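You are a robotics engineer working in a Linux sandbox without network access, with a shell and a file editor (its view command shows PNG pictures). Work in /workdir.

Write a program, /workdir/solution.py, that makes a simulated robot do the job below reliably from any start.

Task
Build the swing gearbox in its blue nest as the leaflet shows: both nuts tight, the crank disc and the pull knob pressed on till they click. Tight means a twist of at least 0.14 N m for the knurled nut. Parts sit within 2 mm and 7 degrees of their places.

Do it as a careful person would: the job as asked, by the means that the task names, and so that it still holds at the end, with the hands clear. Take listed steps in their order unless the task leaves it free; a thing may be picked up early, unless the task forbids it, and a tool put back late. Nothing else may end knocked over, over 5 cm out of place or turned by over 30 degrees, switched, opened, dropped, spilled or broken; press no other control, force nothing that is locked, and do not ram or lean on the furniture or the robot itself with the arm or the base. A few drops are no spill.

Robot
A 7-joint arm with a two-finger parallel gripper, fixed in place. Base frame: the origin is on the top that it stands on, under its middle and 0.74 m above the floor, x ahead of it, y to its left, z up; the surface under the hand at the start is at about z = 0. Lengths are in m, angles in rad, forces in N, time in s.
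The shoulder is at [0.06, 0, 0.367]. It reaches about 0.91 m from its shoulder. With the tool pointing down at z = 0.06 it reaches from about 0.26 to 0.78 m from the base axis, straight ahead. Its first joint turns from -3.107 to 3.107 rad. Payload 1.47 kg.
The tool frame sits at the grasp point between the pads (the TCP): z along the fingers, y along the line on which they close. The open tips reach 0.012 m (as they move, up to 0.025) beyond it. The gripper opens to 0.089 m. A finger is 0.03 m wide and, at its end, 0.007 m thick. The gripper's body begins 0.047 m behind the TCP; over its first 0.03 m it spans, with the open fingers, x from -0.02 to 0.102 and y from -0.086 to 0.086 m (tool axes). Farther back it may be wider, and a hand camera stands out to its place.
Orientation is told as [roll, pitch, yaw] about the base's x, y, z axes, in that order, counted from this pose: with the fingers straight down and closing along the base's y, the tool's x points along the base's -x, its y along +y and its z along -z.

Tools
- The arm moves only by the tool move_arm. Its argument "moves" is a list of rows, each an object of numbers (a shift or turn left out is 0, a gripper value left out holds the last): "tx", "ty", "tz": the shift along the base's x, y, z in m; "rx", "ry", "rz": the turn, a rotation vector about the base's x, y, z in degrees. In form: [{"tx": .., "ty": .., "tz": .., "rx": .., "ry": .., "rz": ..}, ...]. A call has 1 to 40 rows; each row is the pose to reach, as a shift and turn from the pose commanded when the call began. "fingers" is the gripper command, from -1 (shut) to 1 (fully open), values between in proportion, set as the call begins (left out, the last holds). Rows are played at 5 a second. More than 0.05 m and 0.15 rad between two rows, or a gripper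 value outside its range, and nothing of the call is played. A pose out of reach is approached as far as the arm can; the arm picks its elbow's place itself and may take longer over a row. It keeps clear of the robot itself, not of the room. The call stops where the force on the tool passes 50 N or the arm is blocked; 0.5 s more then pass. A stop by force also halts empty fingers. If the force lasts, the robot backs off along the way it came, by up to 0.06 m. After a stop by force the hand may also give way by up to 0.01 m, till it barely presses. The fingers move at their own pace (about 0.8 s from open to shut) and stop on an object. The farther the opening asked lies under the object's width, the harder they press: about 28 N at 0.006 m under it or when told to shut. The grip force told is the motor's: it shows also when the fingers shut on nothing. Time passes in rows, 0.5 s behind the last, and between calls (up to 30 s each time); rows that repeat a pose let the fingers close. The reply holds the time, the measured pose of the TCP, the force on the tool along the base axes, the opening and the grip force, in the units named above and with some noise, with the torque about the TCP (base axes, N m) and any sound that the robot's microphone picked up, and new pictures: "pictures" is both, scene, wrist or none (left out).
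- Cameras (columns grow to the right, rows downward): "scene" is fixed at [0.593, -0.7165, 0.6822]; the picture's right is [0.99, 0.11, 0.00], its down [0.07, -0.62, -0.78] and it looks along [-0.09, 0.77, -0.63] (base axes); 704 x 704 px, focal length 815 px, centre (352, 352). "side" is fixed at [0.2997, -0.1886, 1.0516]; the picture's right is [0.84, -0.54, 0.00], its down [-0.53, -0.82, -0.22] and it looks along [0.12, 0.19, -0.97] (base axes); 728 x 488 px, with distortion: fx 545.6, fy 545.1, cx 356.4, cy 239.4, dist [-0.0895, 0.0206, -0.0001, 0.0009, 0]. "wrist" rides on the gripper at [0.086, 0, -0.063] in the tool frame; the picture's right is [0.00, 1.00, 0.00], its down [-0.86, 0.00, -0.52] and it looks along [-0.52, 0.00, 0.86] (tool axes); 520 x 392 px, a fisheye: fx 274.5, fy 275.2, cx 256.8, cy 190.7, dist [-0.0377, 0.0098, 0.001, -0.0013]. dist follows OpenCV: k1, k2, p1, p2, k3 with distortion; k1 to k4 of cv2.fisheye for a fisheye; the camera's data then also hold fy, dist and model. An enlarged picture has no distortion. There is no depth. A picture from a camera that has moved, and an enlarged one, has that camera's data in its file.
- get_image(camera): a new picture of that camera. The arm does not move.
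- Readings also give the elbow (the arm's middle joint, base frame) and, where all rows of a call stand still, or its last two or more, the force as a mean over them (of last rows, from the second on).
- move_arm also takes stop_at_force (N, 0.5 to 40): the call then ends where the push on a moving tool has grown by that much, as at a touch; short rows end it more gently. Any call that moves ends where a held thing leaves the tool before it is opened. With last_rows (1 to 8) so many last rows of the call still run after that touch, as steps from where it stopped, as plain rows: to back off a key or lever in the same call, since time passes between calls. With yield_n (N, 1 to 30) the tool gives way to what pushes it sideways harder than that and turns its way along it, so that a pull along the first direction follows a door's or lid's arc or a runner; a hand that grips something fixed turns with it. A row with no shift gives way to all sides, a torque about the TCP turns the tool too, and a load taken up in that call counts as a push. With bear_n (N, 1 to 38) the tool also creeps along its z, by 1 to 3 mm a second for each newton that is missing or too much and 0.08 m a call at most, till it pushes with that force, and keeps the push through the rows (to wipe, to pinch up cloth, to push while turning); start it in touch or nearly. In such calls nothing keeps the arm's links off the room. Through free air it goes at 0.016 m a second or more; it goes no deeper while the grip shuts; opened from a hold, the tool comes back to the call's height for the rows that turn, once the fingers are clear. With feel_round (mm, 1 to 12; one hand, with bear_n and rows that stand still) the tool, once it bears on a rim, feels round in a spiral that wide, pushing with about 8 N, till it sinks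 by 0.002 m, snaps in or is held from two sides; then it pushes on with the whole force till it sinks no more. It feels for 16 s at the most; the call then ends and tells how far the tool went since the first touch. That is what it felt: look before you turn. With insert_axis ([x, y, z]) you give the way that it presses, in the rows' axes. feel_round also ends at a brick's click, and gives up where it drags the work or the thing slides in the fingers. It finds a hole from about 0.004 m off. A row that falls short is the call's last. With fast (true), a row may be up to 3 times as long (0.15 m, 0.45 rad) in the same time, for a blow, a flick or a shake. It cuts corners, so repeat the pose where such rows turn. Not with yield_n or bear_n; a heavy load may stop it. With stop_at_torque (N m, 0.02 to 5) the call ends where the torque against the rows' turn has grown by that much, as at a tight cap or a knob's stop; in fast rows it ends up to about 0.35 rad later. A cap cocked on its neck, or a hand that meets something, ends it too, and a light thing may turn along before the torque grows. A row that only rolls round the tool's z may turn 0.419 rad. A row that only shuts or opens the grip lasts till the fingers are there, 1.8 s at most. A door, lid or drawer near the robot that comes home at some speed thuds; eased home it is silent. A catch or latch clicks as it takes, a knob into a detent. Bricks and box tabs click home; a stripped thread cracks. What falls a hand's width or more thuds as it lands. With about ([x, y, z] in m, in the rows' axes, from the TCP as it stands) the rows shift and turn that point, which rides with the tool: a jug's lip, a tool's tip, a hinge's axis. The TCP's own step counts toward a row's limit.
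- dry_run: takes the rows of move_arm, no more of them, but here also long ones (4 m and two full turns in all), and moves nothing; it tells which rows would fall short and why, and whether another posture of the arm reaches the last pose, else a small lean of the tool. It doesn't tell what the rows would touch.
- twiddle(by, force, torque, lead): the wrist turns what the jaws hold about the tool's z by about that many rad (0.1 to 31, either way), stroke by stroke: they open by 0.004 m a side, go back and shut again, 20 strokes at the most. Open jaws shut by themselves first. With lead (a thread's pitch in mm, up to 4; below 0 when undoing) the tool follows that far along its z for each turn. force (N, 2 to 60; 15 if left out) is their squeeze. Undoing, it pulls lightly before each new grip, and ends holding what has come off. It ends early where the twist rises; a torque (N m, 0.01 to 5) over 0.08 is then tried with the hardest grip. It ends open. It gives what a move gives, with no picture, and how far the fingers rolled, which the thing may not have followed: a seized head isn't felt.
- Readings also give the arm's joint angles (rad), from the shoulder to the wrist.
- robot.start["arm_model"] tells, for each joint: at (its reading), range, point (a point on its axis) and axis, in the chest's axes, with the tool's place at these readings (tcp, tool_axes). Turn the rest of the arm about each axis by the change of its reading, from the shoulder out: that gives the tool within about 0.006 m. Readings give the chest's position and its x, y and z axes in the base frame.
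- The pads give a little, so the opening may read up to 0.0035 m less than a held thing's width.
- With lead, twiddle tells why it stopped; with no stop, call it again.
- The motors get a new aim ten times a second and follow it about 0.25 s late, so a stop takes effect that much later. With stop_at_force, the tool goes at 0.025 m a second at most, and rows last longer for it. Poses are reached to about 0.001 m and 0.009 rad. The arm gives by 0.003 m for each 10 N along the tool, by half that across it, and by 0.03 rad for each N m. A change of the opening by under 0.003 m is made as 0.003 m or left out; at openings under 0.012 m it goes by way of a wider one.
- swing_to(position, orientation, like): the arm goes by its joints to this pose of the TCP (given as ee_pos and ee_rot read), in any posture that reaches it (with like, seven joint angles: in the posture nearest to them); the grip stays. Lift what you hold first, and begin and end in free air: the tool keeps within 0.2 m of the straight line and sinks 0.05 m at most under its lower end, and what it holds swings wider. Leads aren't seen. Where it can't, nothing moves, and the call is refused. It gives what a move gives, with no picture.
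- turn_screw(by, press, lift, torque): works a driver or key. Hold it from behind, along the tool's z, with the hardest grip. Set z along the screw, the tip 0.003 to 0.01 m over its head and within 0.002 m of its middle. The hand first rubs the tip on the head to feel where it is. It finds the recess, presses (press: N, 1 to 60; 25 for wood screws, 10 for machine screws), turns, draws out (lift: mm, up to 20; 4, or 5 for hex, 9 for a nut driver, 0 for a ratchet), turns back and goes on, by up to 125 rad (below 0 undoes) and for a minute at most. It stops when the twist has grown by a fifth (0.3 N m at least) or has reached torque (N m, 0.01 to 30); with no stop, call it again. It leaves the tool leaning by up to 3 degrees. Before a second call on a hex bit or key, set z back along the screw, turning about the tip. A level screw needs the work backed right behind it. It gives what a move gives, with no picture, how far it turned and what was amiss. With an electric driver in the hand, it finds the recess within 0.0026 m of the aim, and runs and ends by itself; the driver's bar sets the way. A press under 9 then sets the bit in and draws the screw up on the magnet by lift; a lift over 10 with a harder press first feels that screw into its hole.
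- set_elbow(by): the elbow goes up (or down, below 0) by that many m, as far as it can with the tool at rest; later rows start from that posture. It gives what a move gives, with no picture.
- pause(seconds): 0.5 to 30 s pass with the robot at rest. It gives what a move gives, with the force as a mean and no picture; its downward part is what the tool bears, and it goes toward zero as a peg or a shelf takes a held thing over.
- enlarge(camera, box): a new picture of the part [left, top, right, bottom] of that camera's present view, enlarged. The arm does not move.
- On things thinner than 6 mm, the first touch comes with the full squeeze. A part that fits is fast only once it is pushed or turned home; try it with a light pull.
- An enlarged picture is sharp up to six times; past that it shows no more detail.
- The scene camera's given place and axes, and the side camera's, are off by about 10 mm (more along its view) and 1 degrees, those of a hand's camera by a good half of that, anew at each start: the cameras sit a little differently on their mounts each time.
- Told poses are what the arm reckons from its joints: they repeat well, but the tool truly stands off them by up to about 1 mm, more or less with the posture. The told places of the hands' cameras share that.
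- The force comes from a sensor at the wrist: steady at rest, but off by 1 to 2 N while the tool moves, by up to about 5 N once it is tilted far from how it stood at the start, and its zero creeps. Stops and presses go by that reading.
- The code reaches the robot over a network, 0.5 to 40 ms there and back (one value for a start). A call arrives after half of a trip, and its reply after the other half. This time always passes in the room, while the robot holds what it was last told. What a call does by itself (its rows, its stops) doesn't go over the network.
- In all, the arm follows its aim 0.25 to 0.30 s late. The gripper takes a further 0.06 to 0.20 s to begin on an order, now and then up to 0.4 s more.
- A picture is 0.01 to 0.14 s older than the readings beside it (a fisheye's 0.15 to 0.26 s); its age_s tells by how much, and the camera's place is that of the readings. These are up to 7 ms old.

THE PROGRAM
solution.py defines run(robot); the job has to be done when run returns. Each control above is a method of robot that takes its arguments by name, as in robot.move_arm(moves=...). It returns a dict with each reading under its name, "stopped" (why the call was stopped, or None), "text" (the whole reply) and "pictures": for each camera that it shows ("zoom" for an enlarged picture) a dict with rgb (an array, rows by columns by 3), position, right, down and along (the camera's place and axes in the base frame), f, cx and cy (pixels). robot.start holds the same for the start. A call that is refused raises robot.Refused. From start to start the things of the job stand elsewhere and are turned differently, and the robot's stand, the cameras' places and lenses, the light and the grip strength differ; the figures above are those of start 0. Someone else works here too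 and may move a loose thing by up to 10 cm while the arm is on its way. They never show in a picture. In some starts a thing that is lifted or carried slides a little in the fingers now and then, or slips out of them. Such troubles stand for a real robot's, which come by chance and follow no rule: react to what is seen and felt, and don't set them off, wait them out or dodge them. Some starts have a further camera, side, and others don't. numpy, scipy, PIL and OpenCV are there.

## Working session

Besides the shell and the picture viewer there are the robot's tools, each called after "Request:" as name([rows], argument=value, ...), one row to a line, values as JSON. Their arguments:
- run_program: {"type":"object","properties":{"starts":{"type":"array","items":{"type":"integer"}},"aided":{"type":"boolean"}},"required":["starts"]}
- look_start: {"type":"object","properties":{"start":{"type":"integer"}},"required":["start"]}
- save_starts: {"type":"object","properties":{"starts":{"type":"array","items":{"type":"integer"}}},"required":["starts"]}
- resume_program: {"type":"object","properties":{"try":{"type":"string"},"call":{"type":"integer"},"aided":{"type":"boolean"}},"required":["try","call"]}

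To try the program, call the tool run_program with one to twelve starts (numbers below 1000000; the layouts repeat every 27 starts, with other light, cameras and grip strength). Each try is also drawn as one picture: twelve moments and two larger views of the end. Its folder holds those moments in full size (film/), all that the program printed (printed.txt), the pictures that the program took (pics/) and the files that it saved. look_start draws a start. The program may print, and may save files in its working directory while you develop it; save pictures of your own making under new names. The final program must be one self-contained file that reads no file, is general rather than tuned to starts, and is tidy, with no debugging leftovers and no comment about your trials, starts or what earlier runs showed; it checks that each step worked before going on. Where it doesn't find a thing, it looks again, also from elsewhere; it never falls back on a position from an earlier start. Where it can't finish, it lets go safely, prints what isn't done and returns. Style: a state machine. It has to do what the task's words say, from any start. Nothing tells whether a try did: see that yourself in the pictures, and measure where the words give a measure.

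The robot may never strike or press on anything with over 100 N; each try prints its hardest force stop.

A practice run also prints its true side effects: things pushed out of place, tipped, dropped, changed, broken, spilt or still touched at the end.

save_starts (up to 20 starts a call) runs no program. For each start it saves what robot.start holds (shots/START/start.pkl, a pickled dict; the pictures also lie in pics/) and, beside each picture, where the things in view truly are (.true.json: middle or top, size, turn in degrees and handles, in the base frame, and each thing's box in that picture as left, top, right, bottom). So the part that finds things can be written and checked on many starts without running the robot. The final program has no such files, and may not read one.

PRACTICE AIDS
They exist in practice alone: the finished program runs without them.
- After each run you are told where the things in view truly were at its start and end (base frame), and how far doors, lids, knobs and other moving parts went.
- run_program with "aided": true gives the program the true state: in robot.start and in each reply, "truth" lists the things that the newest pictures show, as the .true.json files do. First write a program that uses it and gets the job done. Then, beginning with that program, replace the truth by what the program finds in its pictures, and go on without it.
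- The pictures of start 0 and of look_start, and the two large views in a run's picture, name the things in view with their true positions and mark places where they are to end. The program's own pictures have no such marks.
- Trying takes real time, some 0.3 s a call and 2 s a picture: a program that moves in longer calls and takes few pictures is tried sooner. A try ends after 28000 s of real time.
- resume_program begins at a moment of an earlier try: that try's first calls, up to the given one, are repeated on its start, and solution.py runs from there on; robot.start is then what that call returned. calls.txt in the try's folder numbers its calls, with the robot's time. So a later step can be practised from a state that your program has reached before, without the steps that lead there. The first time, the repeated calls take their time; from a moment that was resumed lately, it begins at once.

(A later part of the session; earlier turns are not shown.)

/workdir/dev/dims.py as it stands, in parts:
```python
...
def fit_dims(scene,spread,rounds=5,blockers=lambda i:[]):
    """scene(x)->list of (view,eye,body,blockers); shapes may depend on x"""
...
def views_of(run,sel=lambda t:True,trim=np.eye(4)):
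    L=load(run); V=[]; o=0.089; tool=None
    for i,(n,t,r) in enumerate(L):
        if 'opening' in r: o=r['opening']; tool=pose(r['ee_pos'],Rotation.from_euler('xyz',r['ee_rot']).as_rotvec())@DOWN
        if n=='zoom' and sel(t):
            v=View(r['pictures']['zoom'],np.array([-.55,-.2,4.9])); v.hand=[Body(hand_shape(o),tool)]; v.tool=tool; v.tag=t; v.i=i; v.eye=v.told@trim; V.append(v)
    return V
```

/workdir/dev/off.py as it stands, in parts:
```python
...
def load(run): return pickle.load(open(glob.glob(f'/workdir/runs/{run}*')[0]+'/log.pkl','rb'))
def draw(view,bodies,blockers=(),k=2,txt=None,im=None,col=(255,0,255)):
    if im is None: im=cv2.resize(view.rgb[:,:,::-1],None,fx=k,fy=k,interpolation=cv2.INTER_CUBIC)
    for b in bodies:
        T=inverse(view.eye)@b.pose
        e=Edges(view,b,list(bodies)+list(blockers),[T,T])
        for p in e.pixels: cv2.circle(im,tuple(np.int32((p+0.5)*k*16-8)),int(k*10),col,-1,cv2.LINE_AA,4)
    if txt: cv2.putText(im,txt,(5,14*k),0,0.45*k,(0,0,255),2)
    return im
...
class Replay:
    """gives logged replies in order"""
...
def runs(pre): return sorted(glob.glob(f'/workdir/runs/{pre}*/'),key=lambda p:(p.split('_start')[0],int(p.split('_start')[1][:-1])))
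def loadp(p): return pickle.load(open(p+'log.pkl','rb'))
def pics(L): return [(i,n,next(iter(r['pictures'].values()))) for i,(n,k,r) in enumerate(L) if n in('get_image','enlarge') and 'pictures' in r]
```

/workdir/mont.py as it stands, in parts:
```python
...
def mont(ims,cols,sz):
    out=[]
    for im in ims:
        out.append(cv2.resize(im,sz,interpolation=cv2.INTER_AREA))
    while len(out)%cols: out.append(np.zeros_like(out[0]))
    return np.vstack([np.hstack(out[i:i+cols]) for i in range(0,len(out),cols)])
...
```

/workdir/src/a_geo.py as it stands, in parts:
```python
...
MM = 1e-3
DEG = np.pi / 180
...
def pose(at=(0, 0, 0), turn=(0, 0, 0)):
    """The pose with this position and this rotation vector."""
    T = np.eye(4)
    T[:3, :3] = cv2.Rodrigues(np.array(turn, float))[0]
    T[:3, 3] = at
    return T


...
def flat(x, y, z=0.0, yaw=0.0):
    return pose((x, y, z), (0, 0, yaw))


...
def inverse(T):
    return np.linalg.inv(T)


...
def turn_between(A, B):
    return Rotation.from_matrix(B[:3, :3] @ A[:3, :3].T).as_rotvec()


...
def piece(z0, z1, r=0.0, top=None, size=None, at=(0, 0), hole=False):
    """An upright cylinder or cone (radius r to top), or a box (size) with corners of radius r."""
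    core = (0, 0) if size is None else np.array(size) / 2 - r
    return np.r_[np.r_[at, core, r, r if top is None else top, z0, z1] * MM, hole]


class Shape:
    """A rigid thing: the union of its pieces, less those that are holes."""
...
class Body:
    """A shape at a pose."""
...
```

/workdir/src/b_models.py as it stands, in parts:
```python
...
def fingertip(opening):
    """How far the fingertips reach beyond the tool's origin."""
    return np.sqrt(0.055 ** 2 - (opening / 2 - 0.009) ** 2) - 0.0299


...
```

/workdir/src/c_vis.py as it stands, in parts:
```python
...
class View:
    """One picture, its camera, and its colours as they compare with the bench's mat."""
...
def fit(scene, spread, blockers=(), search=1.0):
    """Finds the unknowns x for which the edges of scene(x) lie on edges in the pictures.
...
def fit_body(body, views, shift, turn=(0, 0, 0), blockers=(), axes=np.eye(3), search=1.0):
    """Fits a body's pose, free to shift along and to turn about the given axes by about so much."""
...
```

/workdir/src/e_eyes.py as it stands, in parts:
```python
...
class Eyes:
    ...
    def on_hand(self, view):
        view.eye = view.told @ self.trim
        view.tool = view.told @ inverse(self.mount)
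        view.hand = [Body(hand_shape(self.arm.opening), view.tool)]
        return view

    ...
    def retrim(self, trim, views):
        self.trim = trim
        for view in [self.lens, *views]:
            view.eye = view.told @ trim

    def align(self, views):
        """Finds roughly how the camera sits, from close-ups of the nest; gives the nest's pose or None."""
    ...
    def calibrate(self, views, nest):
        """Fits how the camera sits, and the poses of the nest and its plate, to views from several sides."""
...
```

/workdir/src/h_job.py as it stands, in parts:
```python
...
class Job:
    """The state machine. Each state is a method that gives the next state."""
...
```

View /workdir/view/a.png

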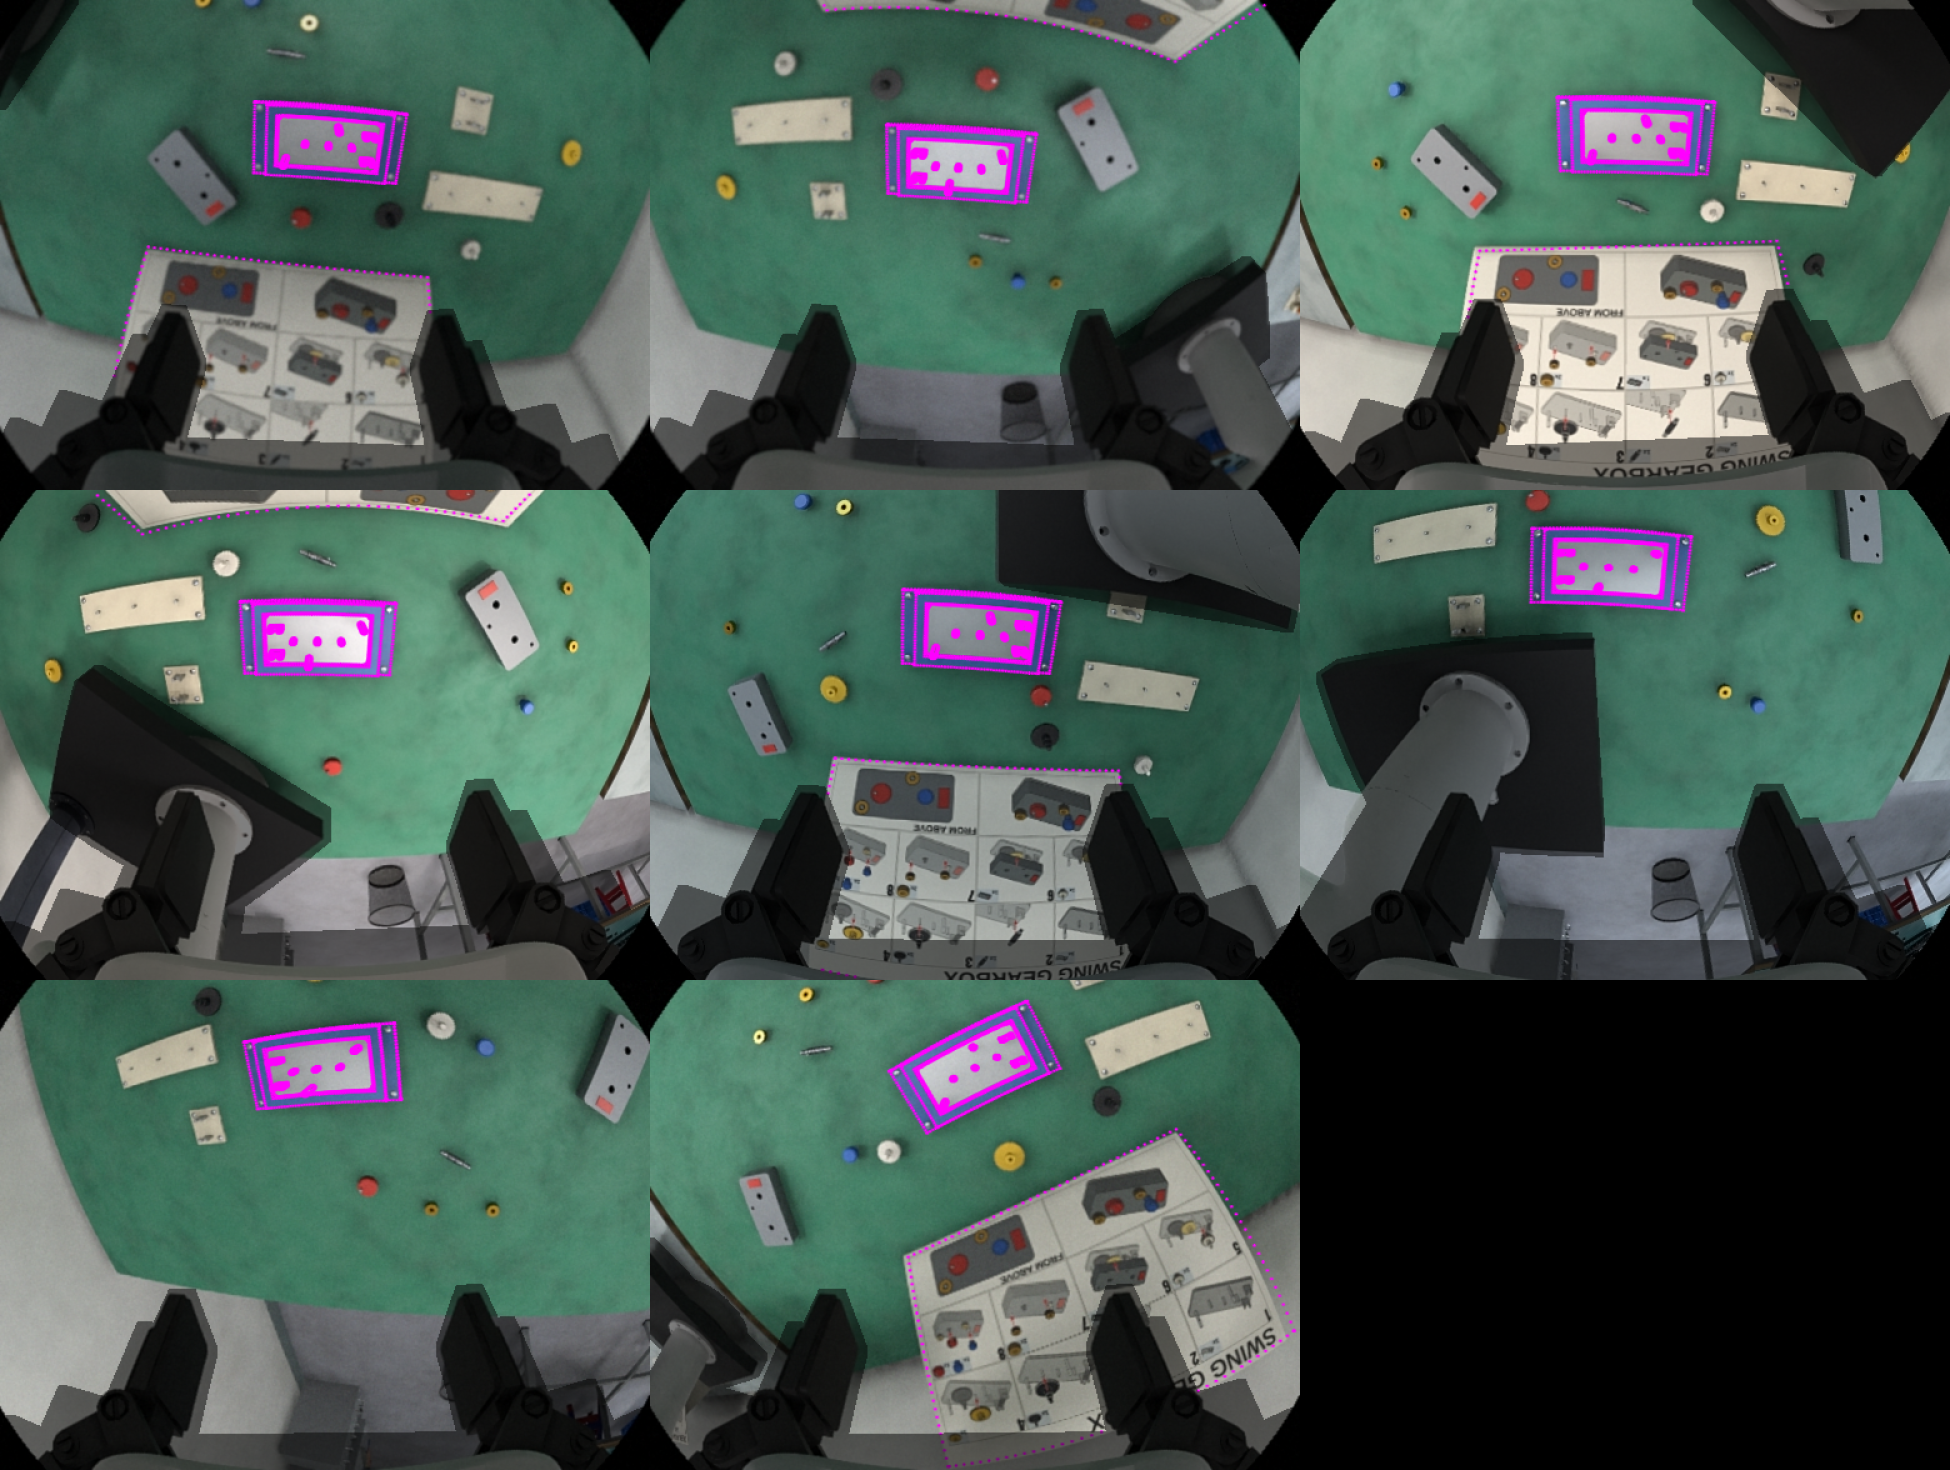

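View /workdir/view/b.png

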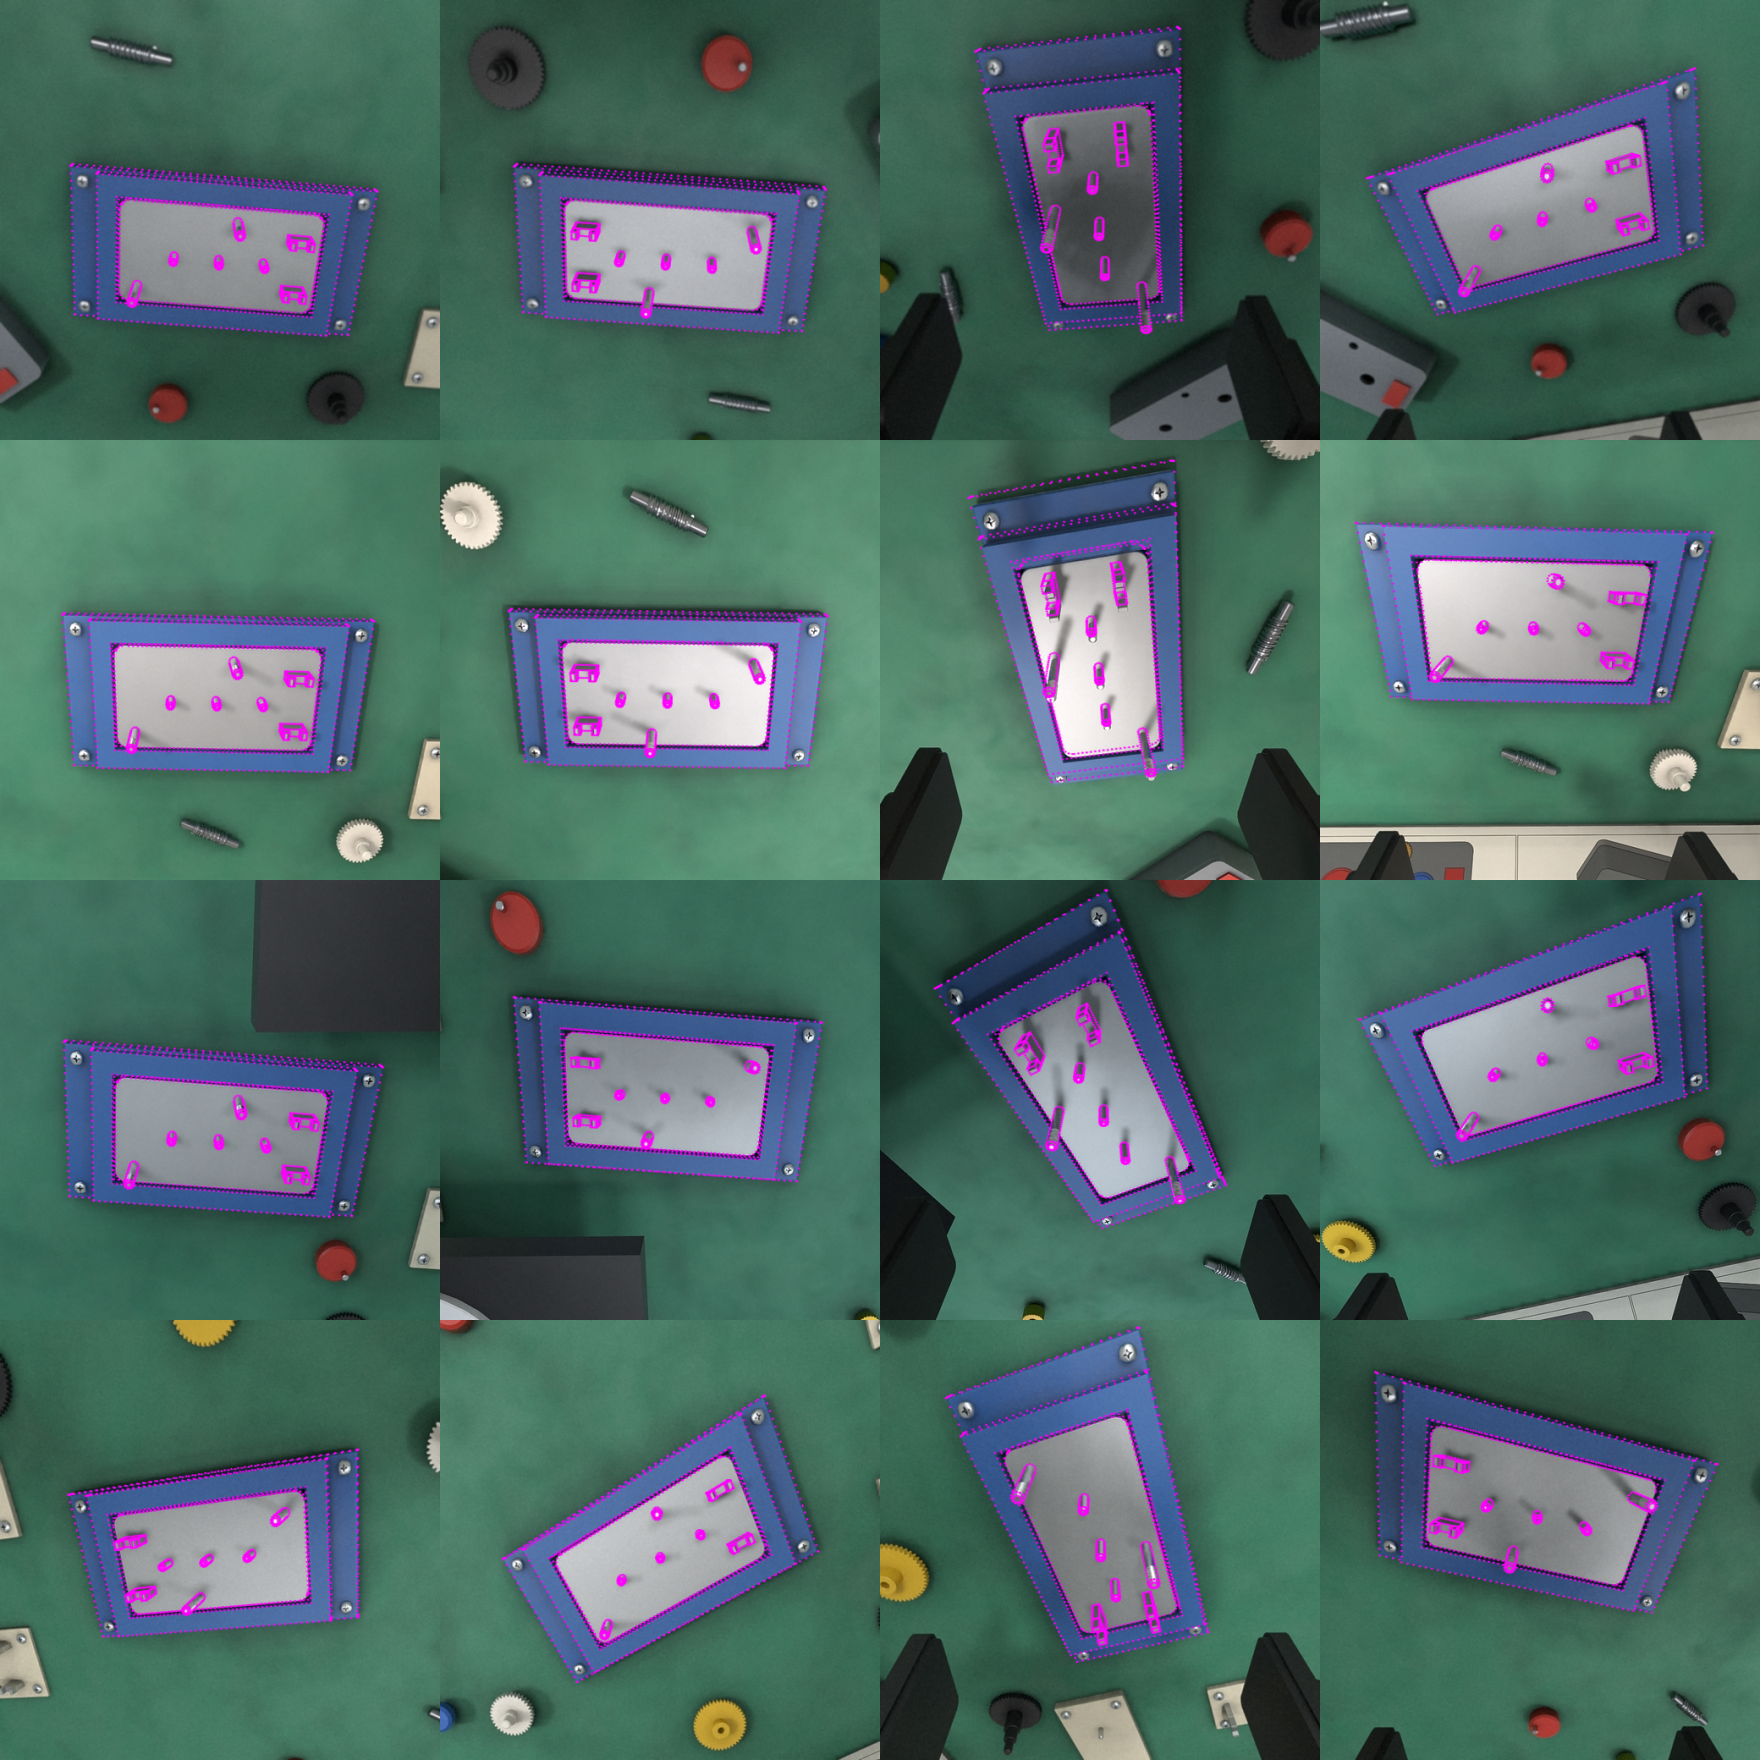

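```bash
cd /workdir; cat > dev/t_f.py <<'E'
from dev.off import *
from dev.dims import views_of
V=views_of('007',trim=np.load('dev/trim3.npy'))
print([(v.i,v.tag) for v in V])
L=load('009')
print([(i,n,t) for i,(n,t,r) in enumerate(L) if n=='zoom'])
ims=[]
for p in runs('010'):
    L=loadp(p)
    c=pics(L)[4][2]; ims.append((255*(c['rgb'][260:,:,::-1]/255.)**0.5).astype(np.uint8))
    c=pics(L)[0][2]; ims.append((255*(c['rgb'][200:392,60:444,::-1]/255.)**0.5).astype(np.uint8))
cv2.imwrite('view/a.png',mont(ims,2,(900,450)))
E
python -m dev.t_f; cat dev/dims.py
```

```text
[(5, 'crank'), (9, 'crank'), (14, 'idler'), (18, 'idler'), (23, 'wormgear'), (27, 'wormgear'), (32, 'worm'), (36, 'worm'), (41, 'nut'), (45, 'nut'), (50, 'knob'), (54, 'knob'), (59, 'disc'), (63, 'disc'), (68, 'cover'), (72, 'cover'), (78, 'plate'), (79, 'platepart'), (80, 'platepart'), (81, 'platepart'), (86, 'plate'), (87, 'platepart'), (88, 'platepart'), (89, 'platepart'), (94, 'plate'), (95, 'platepart'), (96, 'platepart'), (97, 'platepart'), (102, 'plate'), (103, 'platepart'), (104, 'platepart'), (105, 'platepart'), (110, 'plate'), (111, 'platepart'), (112, 'platepart'), (113, 'platepart'), (116, 'fingers'), (117, 'fingers'), (119, 'fingers'), (120, 'fingers'), (122, 'fingers'), (123, 'fingers')]
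[(11, 'zoom', 'held steel worm'), (15, 'zoom', 'hover plate'), (16, 'zoom', 'hover steel worm'), (21, 'zoom', 'after steel worm'), (30, 'zoom', 'held crank gear'), (34, 'zoom', 'hover plate'), (35, 'zoom', 'hover crank gear'), (40, 'zoom', 'after crank gear'), (49, 'zoom', 'held idler gear'), (53, 'zoom', 'hover plate'), (54, 'zoom', 'hover idler gear'), (60, 'zoom', 'after idler gear'), (69, 'zoom', 'held worm gear'), (73, 'zoom', 'hover plate'), (74, 'zoom', 'hover worm gear'), (80, 'zoom', 'after worm gear'), (89, 'zoom', 'held gearbox cover'), (93, 'zoom', 'hover plate'), (94, 'zoom', 'hover gearbox cover'), (99, 'zoom', 'after gearbox cover'), (108, 'zoom', 'held knurled nut'), (112, 'zoom', 'hover plate'), (113, 'zoom', 'hover nut'), (117, 'zoom', 'tw'), (120, 'zoom', 'tw'), (123, 'zoom', 'tw'), (133, 'zoom', 'held knurled nut'), (137, 'zoom', 'hover plate'), (138, 'zoom', 'hover nut'), (142, 'zoom', 'tw'), (145, 'zoom', 'tw'), (148, 'zoom', 'tw'), (158, 'zoom', 'held pull knob'), (162, 'zoom', 'hover plate'), (163, 'zoom', 'hover pull knob'), (173, 'zoom', 'pressed pull knob'), (177, 'zoom', 'after pull knob'), (186, 'zoom', 'held crank disc'), (190, 'zoom', 'hover plate'), (191, 'zoom', 'hover crank disc'), (201, 'zoom', 'pressed crank disc'), (205, 'zoom', 'after crank disc')]
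from dev.off import *
import dev.off as off
def fit_dims(scene,spread,rounds=5,blockers=lambda i:[]):
    """scene(x)->list of (view,eye,body,blockers); shapes may depend on x"""
    spread=np.array(spread,float); u=np.zeros(len(spread))+1e-3*np.random.default_rng(1).normal(size=len(spread)); h=2e-4
    for rd in range(rounds):
        trials=[scene((u+d)*spread) for d in np.vstack([0*u,h*np.eye(len(u))])]
        Js=[];S=[];O=[];N=[]
        for sights in zip(*trials):
            view,eye,body,bl=sights[0]; view.eye=eye
            T=inverse(eye)@body.pose; e0=inverse(T)[:3,3]
            P,Tn=body.shape.edges(e0); px=view.pixels(apply(T,P))
            keep=view.inside(px)&(apply(T,P)[:,2]>0.01)
            keep[keep]=~view.hidden(apply(body.pose,P[keep]),[body]+bl)
            if keep.sum()<5: continue
            nrm=unit(view.pixels(apply(T,P+1e-4*Tn))-px)[:,::-1]*[1,-1]
            J=[]
            for v,ey,b,_ in sights[1:]:
                T2=inverse(ey)@b.pose
                if b.shape is body.shape and np.array_equal(T2,T): J.append(np.zeros(keep.sum())); continue
                P2=P if b.shape is body.shape else b.shape.edges(e0)[0]
                if len(P2)!=len(P): J.append(np.zeros(keep.sum())); continue
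                J.append(((view.pixels(apply(T2,P2))-px)*nrm).sum(1)[keep]/h)
            sc=view.scale(body.middle)
            s,o=view.contrasts(px[keep],nrm[keep],16,max(1.5,0.9e-3*sc))
            Js.append(np.stack(J,1));S.append(s);O.append(o);N.append(np.full(len(s),np.hypot(0.6,0.12e-3*sc)))
        J=np.vstack(Js);S=np.vstack(S);O=np.vstack(O);N=np.concatenate(N); d=0*u
        for f in np.linspace([3,2,1.5,1,1,1,1,1][rd],1,10):
            sg=N*f; err=O-(J@d)[:,None]; L=S**2*np.exp(-0.5*(err/sg[:,None])**2); tot=L.sum(1)+1e-9
            w=0.3*tot/(tot+0.15)/sg**2; H=J.T@(w[:,None]*J)+np.eye(len(u))
            d=d+np.linalg.solve(H,J.T@(w*(L*err).sum(1)/tot)-(u+d))
        u=u+d
        print('support',(S*np.exp(-0.5*((O-(J@d)[:,None])/(1.5*N[:,None]))**2)).max(1).mean())
    return u*spread,np.sqrt(np.diag(np.linalg.inv(H)))*spread
def views_of(run,sel=lambda t:True,trim=np.eye(4)):
    L=load(run); V=[]; o=0.089; tool=None
    for i,(n,t,r) in enumerate(L):
        if 'opening' in r: o=r['opening']; tool=pose(r['ee_pos'],Rotation.from_euler('xyz',r['ee_rot']).as_rotvec())@DOWN
        if n=='zoom' and sel(t):
            v=View(r['pictures']['zoom'],np.array([-.55,-.2,4.9])); v.hand=[Body(hand_shape(o),tool)]; v.tool=tool; v.tag=t; v.i=i; v.eye=v.told@trim; V.append(v)
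    return V
```

View /workdir/view/a.png

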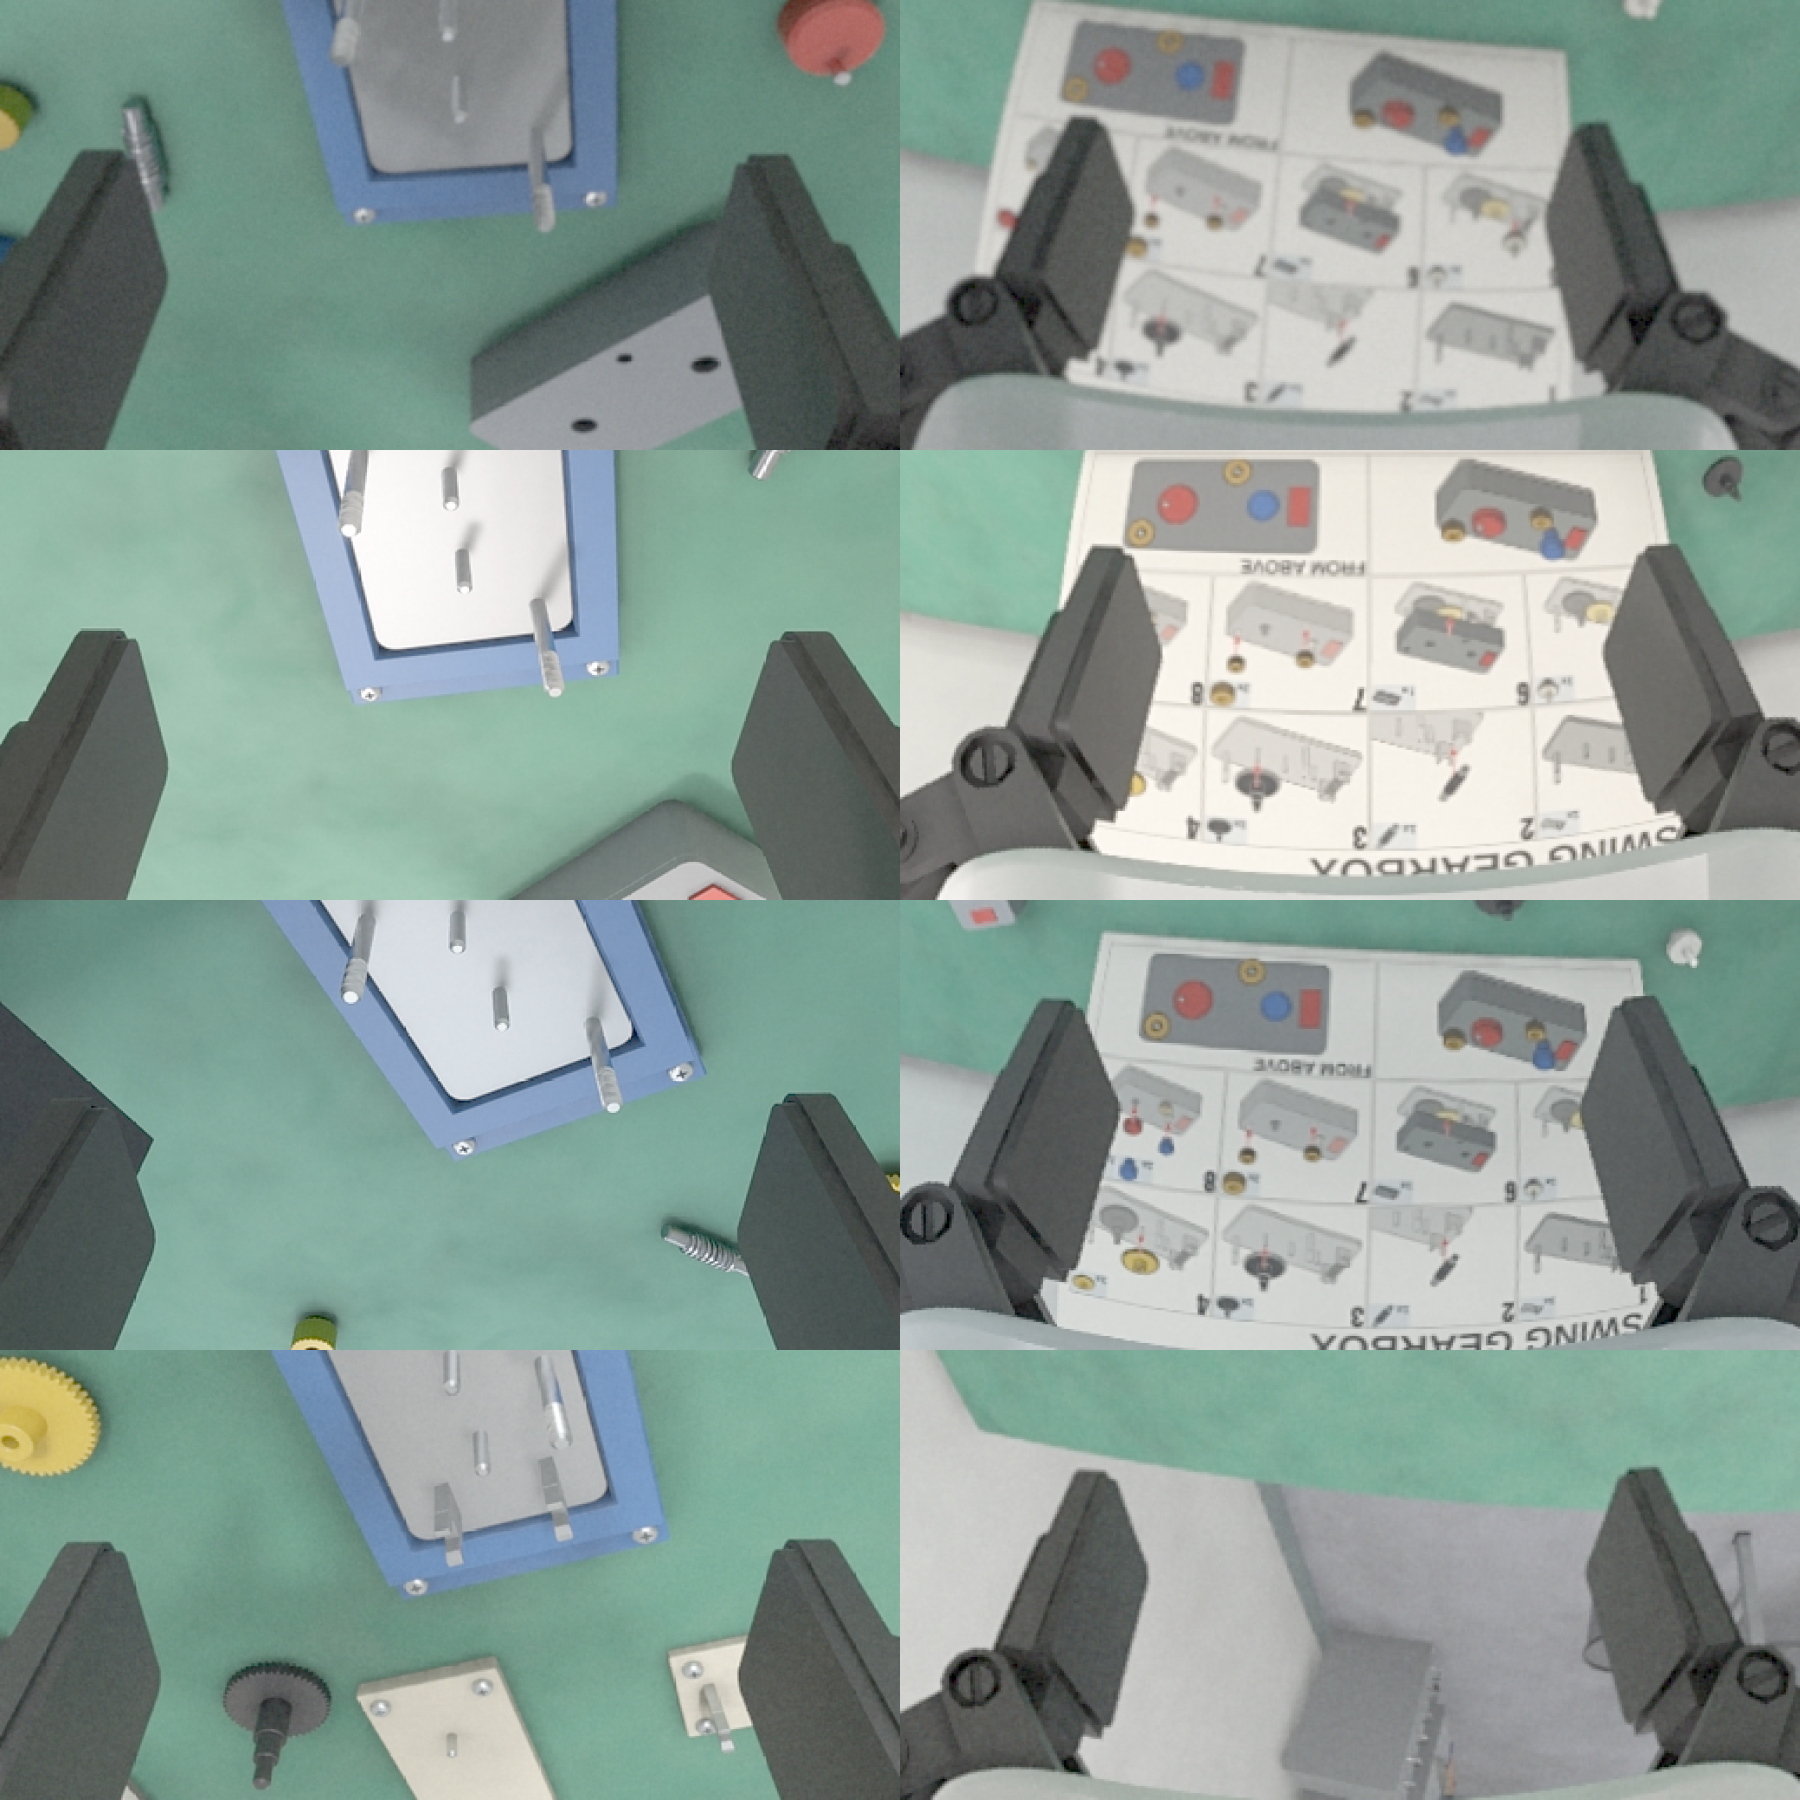

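```bash
cd /workdir; cat > dev/t_f.py <<'E'
from dev.dims import *
from functools import lru_cache
import copy
D=dict(px=15,pt=0.0,pl=48,ph=0.0,pw=2,fx=16,ft=0.0,fy=6.5,fl=16); K=list(D)
@lru_cache(99)
def mk(t):
    d=type('d',(),dict(zip(K,t))); half=0.0888/2/MM; tip=fingertip(0.0888)/MM
    P=[]
    for s in (-1,1):
        P+=[piece(tip-d.pl,tip+d.pt,size=(2*d.px,d.pw),at=(0,s*(half+d.ph+d.pw/2))),
            piece(tip-d.fl,tip+d.ft,size=(2*d.fx,d.fy-d.pw),at=(0,s*(half+d.ph+(d.pw+d.fy)/2)))]
    return Shape(*P)
S=[]
for p in runs('010'):
    L=loadp(p); j=Job(Replay(L)); eyes=j.eyes
    V=[eyes.on_hand(View(c,eyes.mat)) for i,n,c in pics(L)]
    nest=eyes.align([V[1],V[3]]); eyes.retrim(eyes.trim,V); close=[V[1],V[3]]+V[4:]
    s,trim,N,P=max([eyes.calibrate(close,nest@flat(0,0,0,a)) for a in (0,np.pi)],key=lambda r:r[0])
    eyes.retrim(trim,V)
    B=[copy.copy(v) for v in (V[0],V[2],V[4])]
    for b in B: b.hand=[]
    F=mk(tuple(D.values()))
    x,s=fit(lambda x:[(b,b.told@trim@pose(x[:3],x[3:]),Body(F,b.tool)) for b in B],[2e-3]*3+[0.6*DEG]*3)
    print(x[:3]/MM,x[3:]/DEG,s)
    trim=trim@pose(x[:3],x[3:])
    # per-view nest offsets
    off=[]
    for v in close:
        v.eye=v.told@trim; b,s=fit_body(N,[v],[2e-3]*3,[0.3*DEG,0.3*DEG,1.5*DEG],[P]); off.append(N.pose@inverse(b.pose)); print('   ',b.pose[:3,3]/MM,turn_between(pose(),b.pose)/DEG,s)
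    S.append((B,close,trim,N,P,off))
def scene(x):
    F=mk(tuple(np.array(list(D.values()))+x[:len(K)])); out=[]; k=len(K)
    for B,close,trim,N,P,off in S:
        tr=trim@pose(x[k:k+3],x[k+3:k+6]); k+=6
        out+=[(b,b.told@tr,Body(F,b.tool),[]) for b in B]
    return out
x,sd=fit_dims(scene,[0.7]*len(K)+([1e-3]*3+[0.3*DEG]*3)*4,5)
print({k:(round(D[k]+a,2),round(s,2)) for k,a,s in zip(K,x,sd)})
print(x[len(K):].reshape(-1,6)/np.r_[[MM]*3,[DEG]*3])
ims=[]
for v,eye,b,_ in scene(x):
    v.eye=eye
    im=cv2.resize((255*(v.rgb[:,:,::-1]/255.)**0.6).astype(np.uint8),None,fx=2,fy=2,interpolation=cv2.INTER_CUBIC)
    im=draw(v,[b],im=im); ims.append(im[400:,120:-120] if v.fisheye else im[520:])
cv2.imwrite('view/a.png',mont([ims[i] for i in (0,2,3,5,6,8,9,11)],2,(900,450)))
E
python -m dev.t_f
```

```text
[-1.14  1.7   1.63] [0.82 0.18 0.12] 0.4764091398306909
    [508.85 156.06  -1.93] [  -0.      0.01 -133.78] 0.6945901819924413
    [513.3  151.76  -2.71] [   0.06   -0.1  -133.78] 0.6226393647778663
    [510.81 154.45  -2.12] [   0.67    0.3  -133.81] 0.712475697024371
    [510.55 154.13  -1.21] [   0.09    0.14 -133.84] 0.7779842770678134
[-0.68 -0.6   1.01] [-0.17  0.07 -1.57] 0.5331138336244315
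    [305.45  19.4   -1.25] [  0.12  -0.2  -51.55] 0.7597188742078562
    [299.76  23.11  -1.17] [ -0.03   0.39 -51.46] 0.7149414436856827
    [301.3   22.27  -1.06] [ -0.06  -0.15 -51.72] 0.6091161207503321
    [304.95  19.53  -0.9 ] [  0.09  -0.36 -51.48] 0.8071425738829873
[ 1.95 -0.09  1.1 ] [ 0.23 -0.69  0.08] 0.4967601607361388
    [ 203.56 -144.86   -1.82] [ -0.09  -0.05 -94.71] 0.7765572176295663
    [ 205.52 -140.7    -0.94] [  0.25   0.   -94.89] 0.8183101430624972
    [ 204.15 -142.24   -1.21] [  0.45   0.32 -94.95] 0.7724238807076915
    [ 203.88 -142.6    -0.95] [ -0.06  -0.18 -94.79] 0.8014779214771224
[0.48 0.05 2.47] [ 0.08 -0.03 -0.4 ] 0.5501555828558483
    [772.7   78.6   -3.88] [  0.03   0.   176.81] 0.8295608128989944
    [769.96  77.72  -4.58] [  0.19  -0.04 176.87] 0.7511471532860947
    [772.7   77.73  -3.88] [  0.37   0.43 176.78] 0.7784996361551425
    [771.48  78.82  -4.  ] [ -0.14  -0.05 176.89] 0.8130133042056424
support 0.5813484816547376
support 0.5928855194084149
support 0.5930246783849344
support 0.5930340373550045
support 0.5935102995941175
{'px': (np.float64(14.54), np.float64(0.08)), 'pt': (np.float64(-0.42), np.float64(0.34)), 'pl': (np.float64(47.26), np.float64(0.3)), 'ph': (np.float64(-0.08), np.float64(0.2)), 'pw': (np.float64(2.86), np.float64(0.04)), 'fx': (np.float64(14.62), np.float64(0.11)), 'ft': (np.float64(-0.32), np.float64(0.34)), 'fy': (np.float64(7.69), np.float64(0.07)), 'fl': (np.float64(15.54), np.float64(0.31))}
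[[ 0.12 -0.37 -0.35 -0.15 -0.03  0.02]
 [-1.58  0.01 -0.08 -0.09  0.64 -0.21]
 [-0.9   0.01 -0.2  -0.04  0.39 -0.09]
 [-1.34  0.42 -0.37  0.16  0.52 -0.23]]
```

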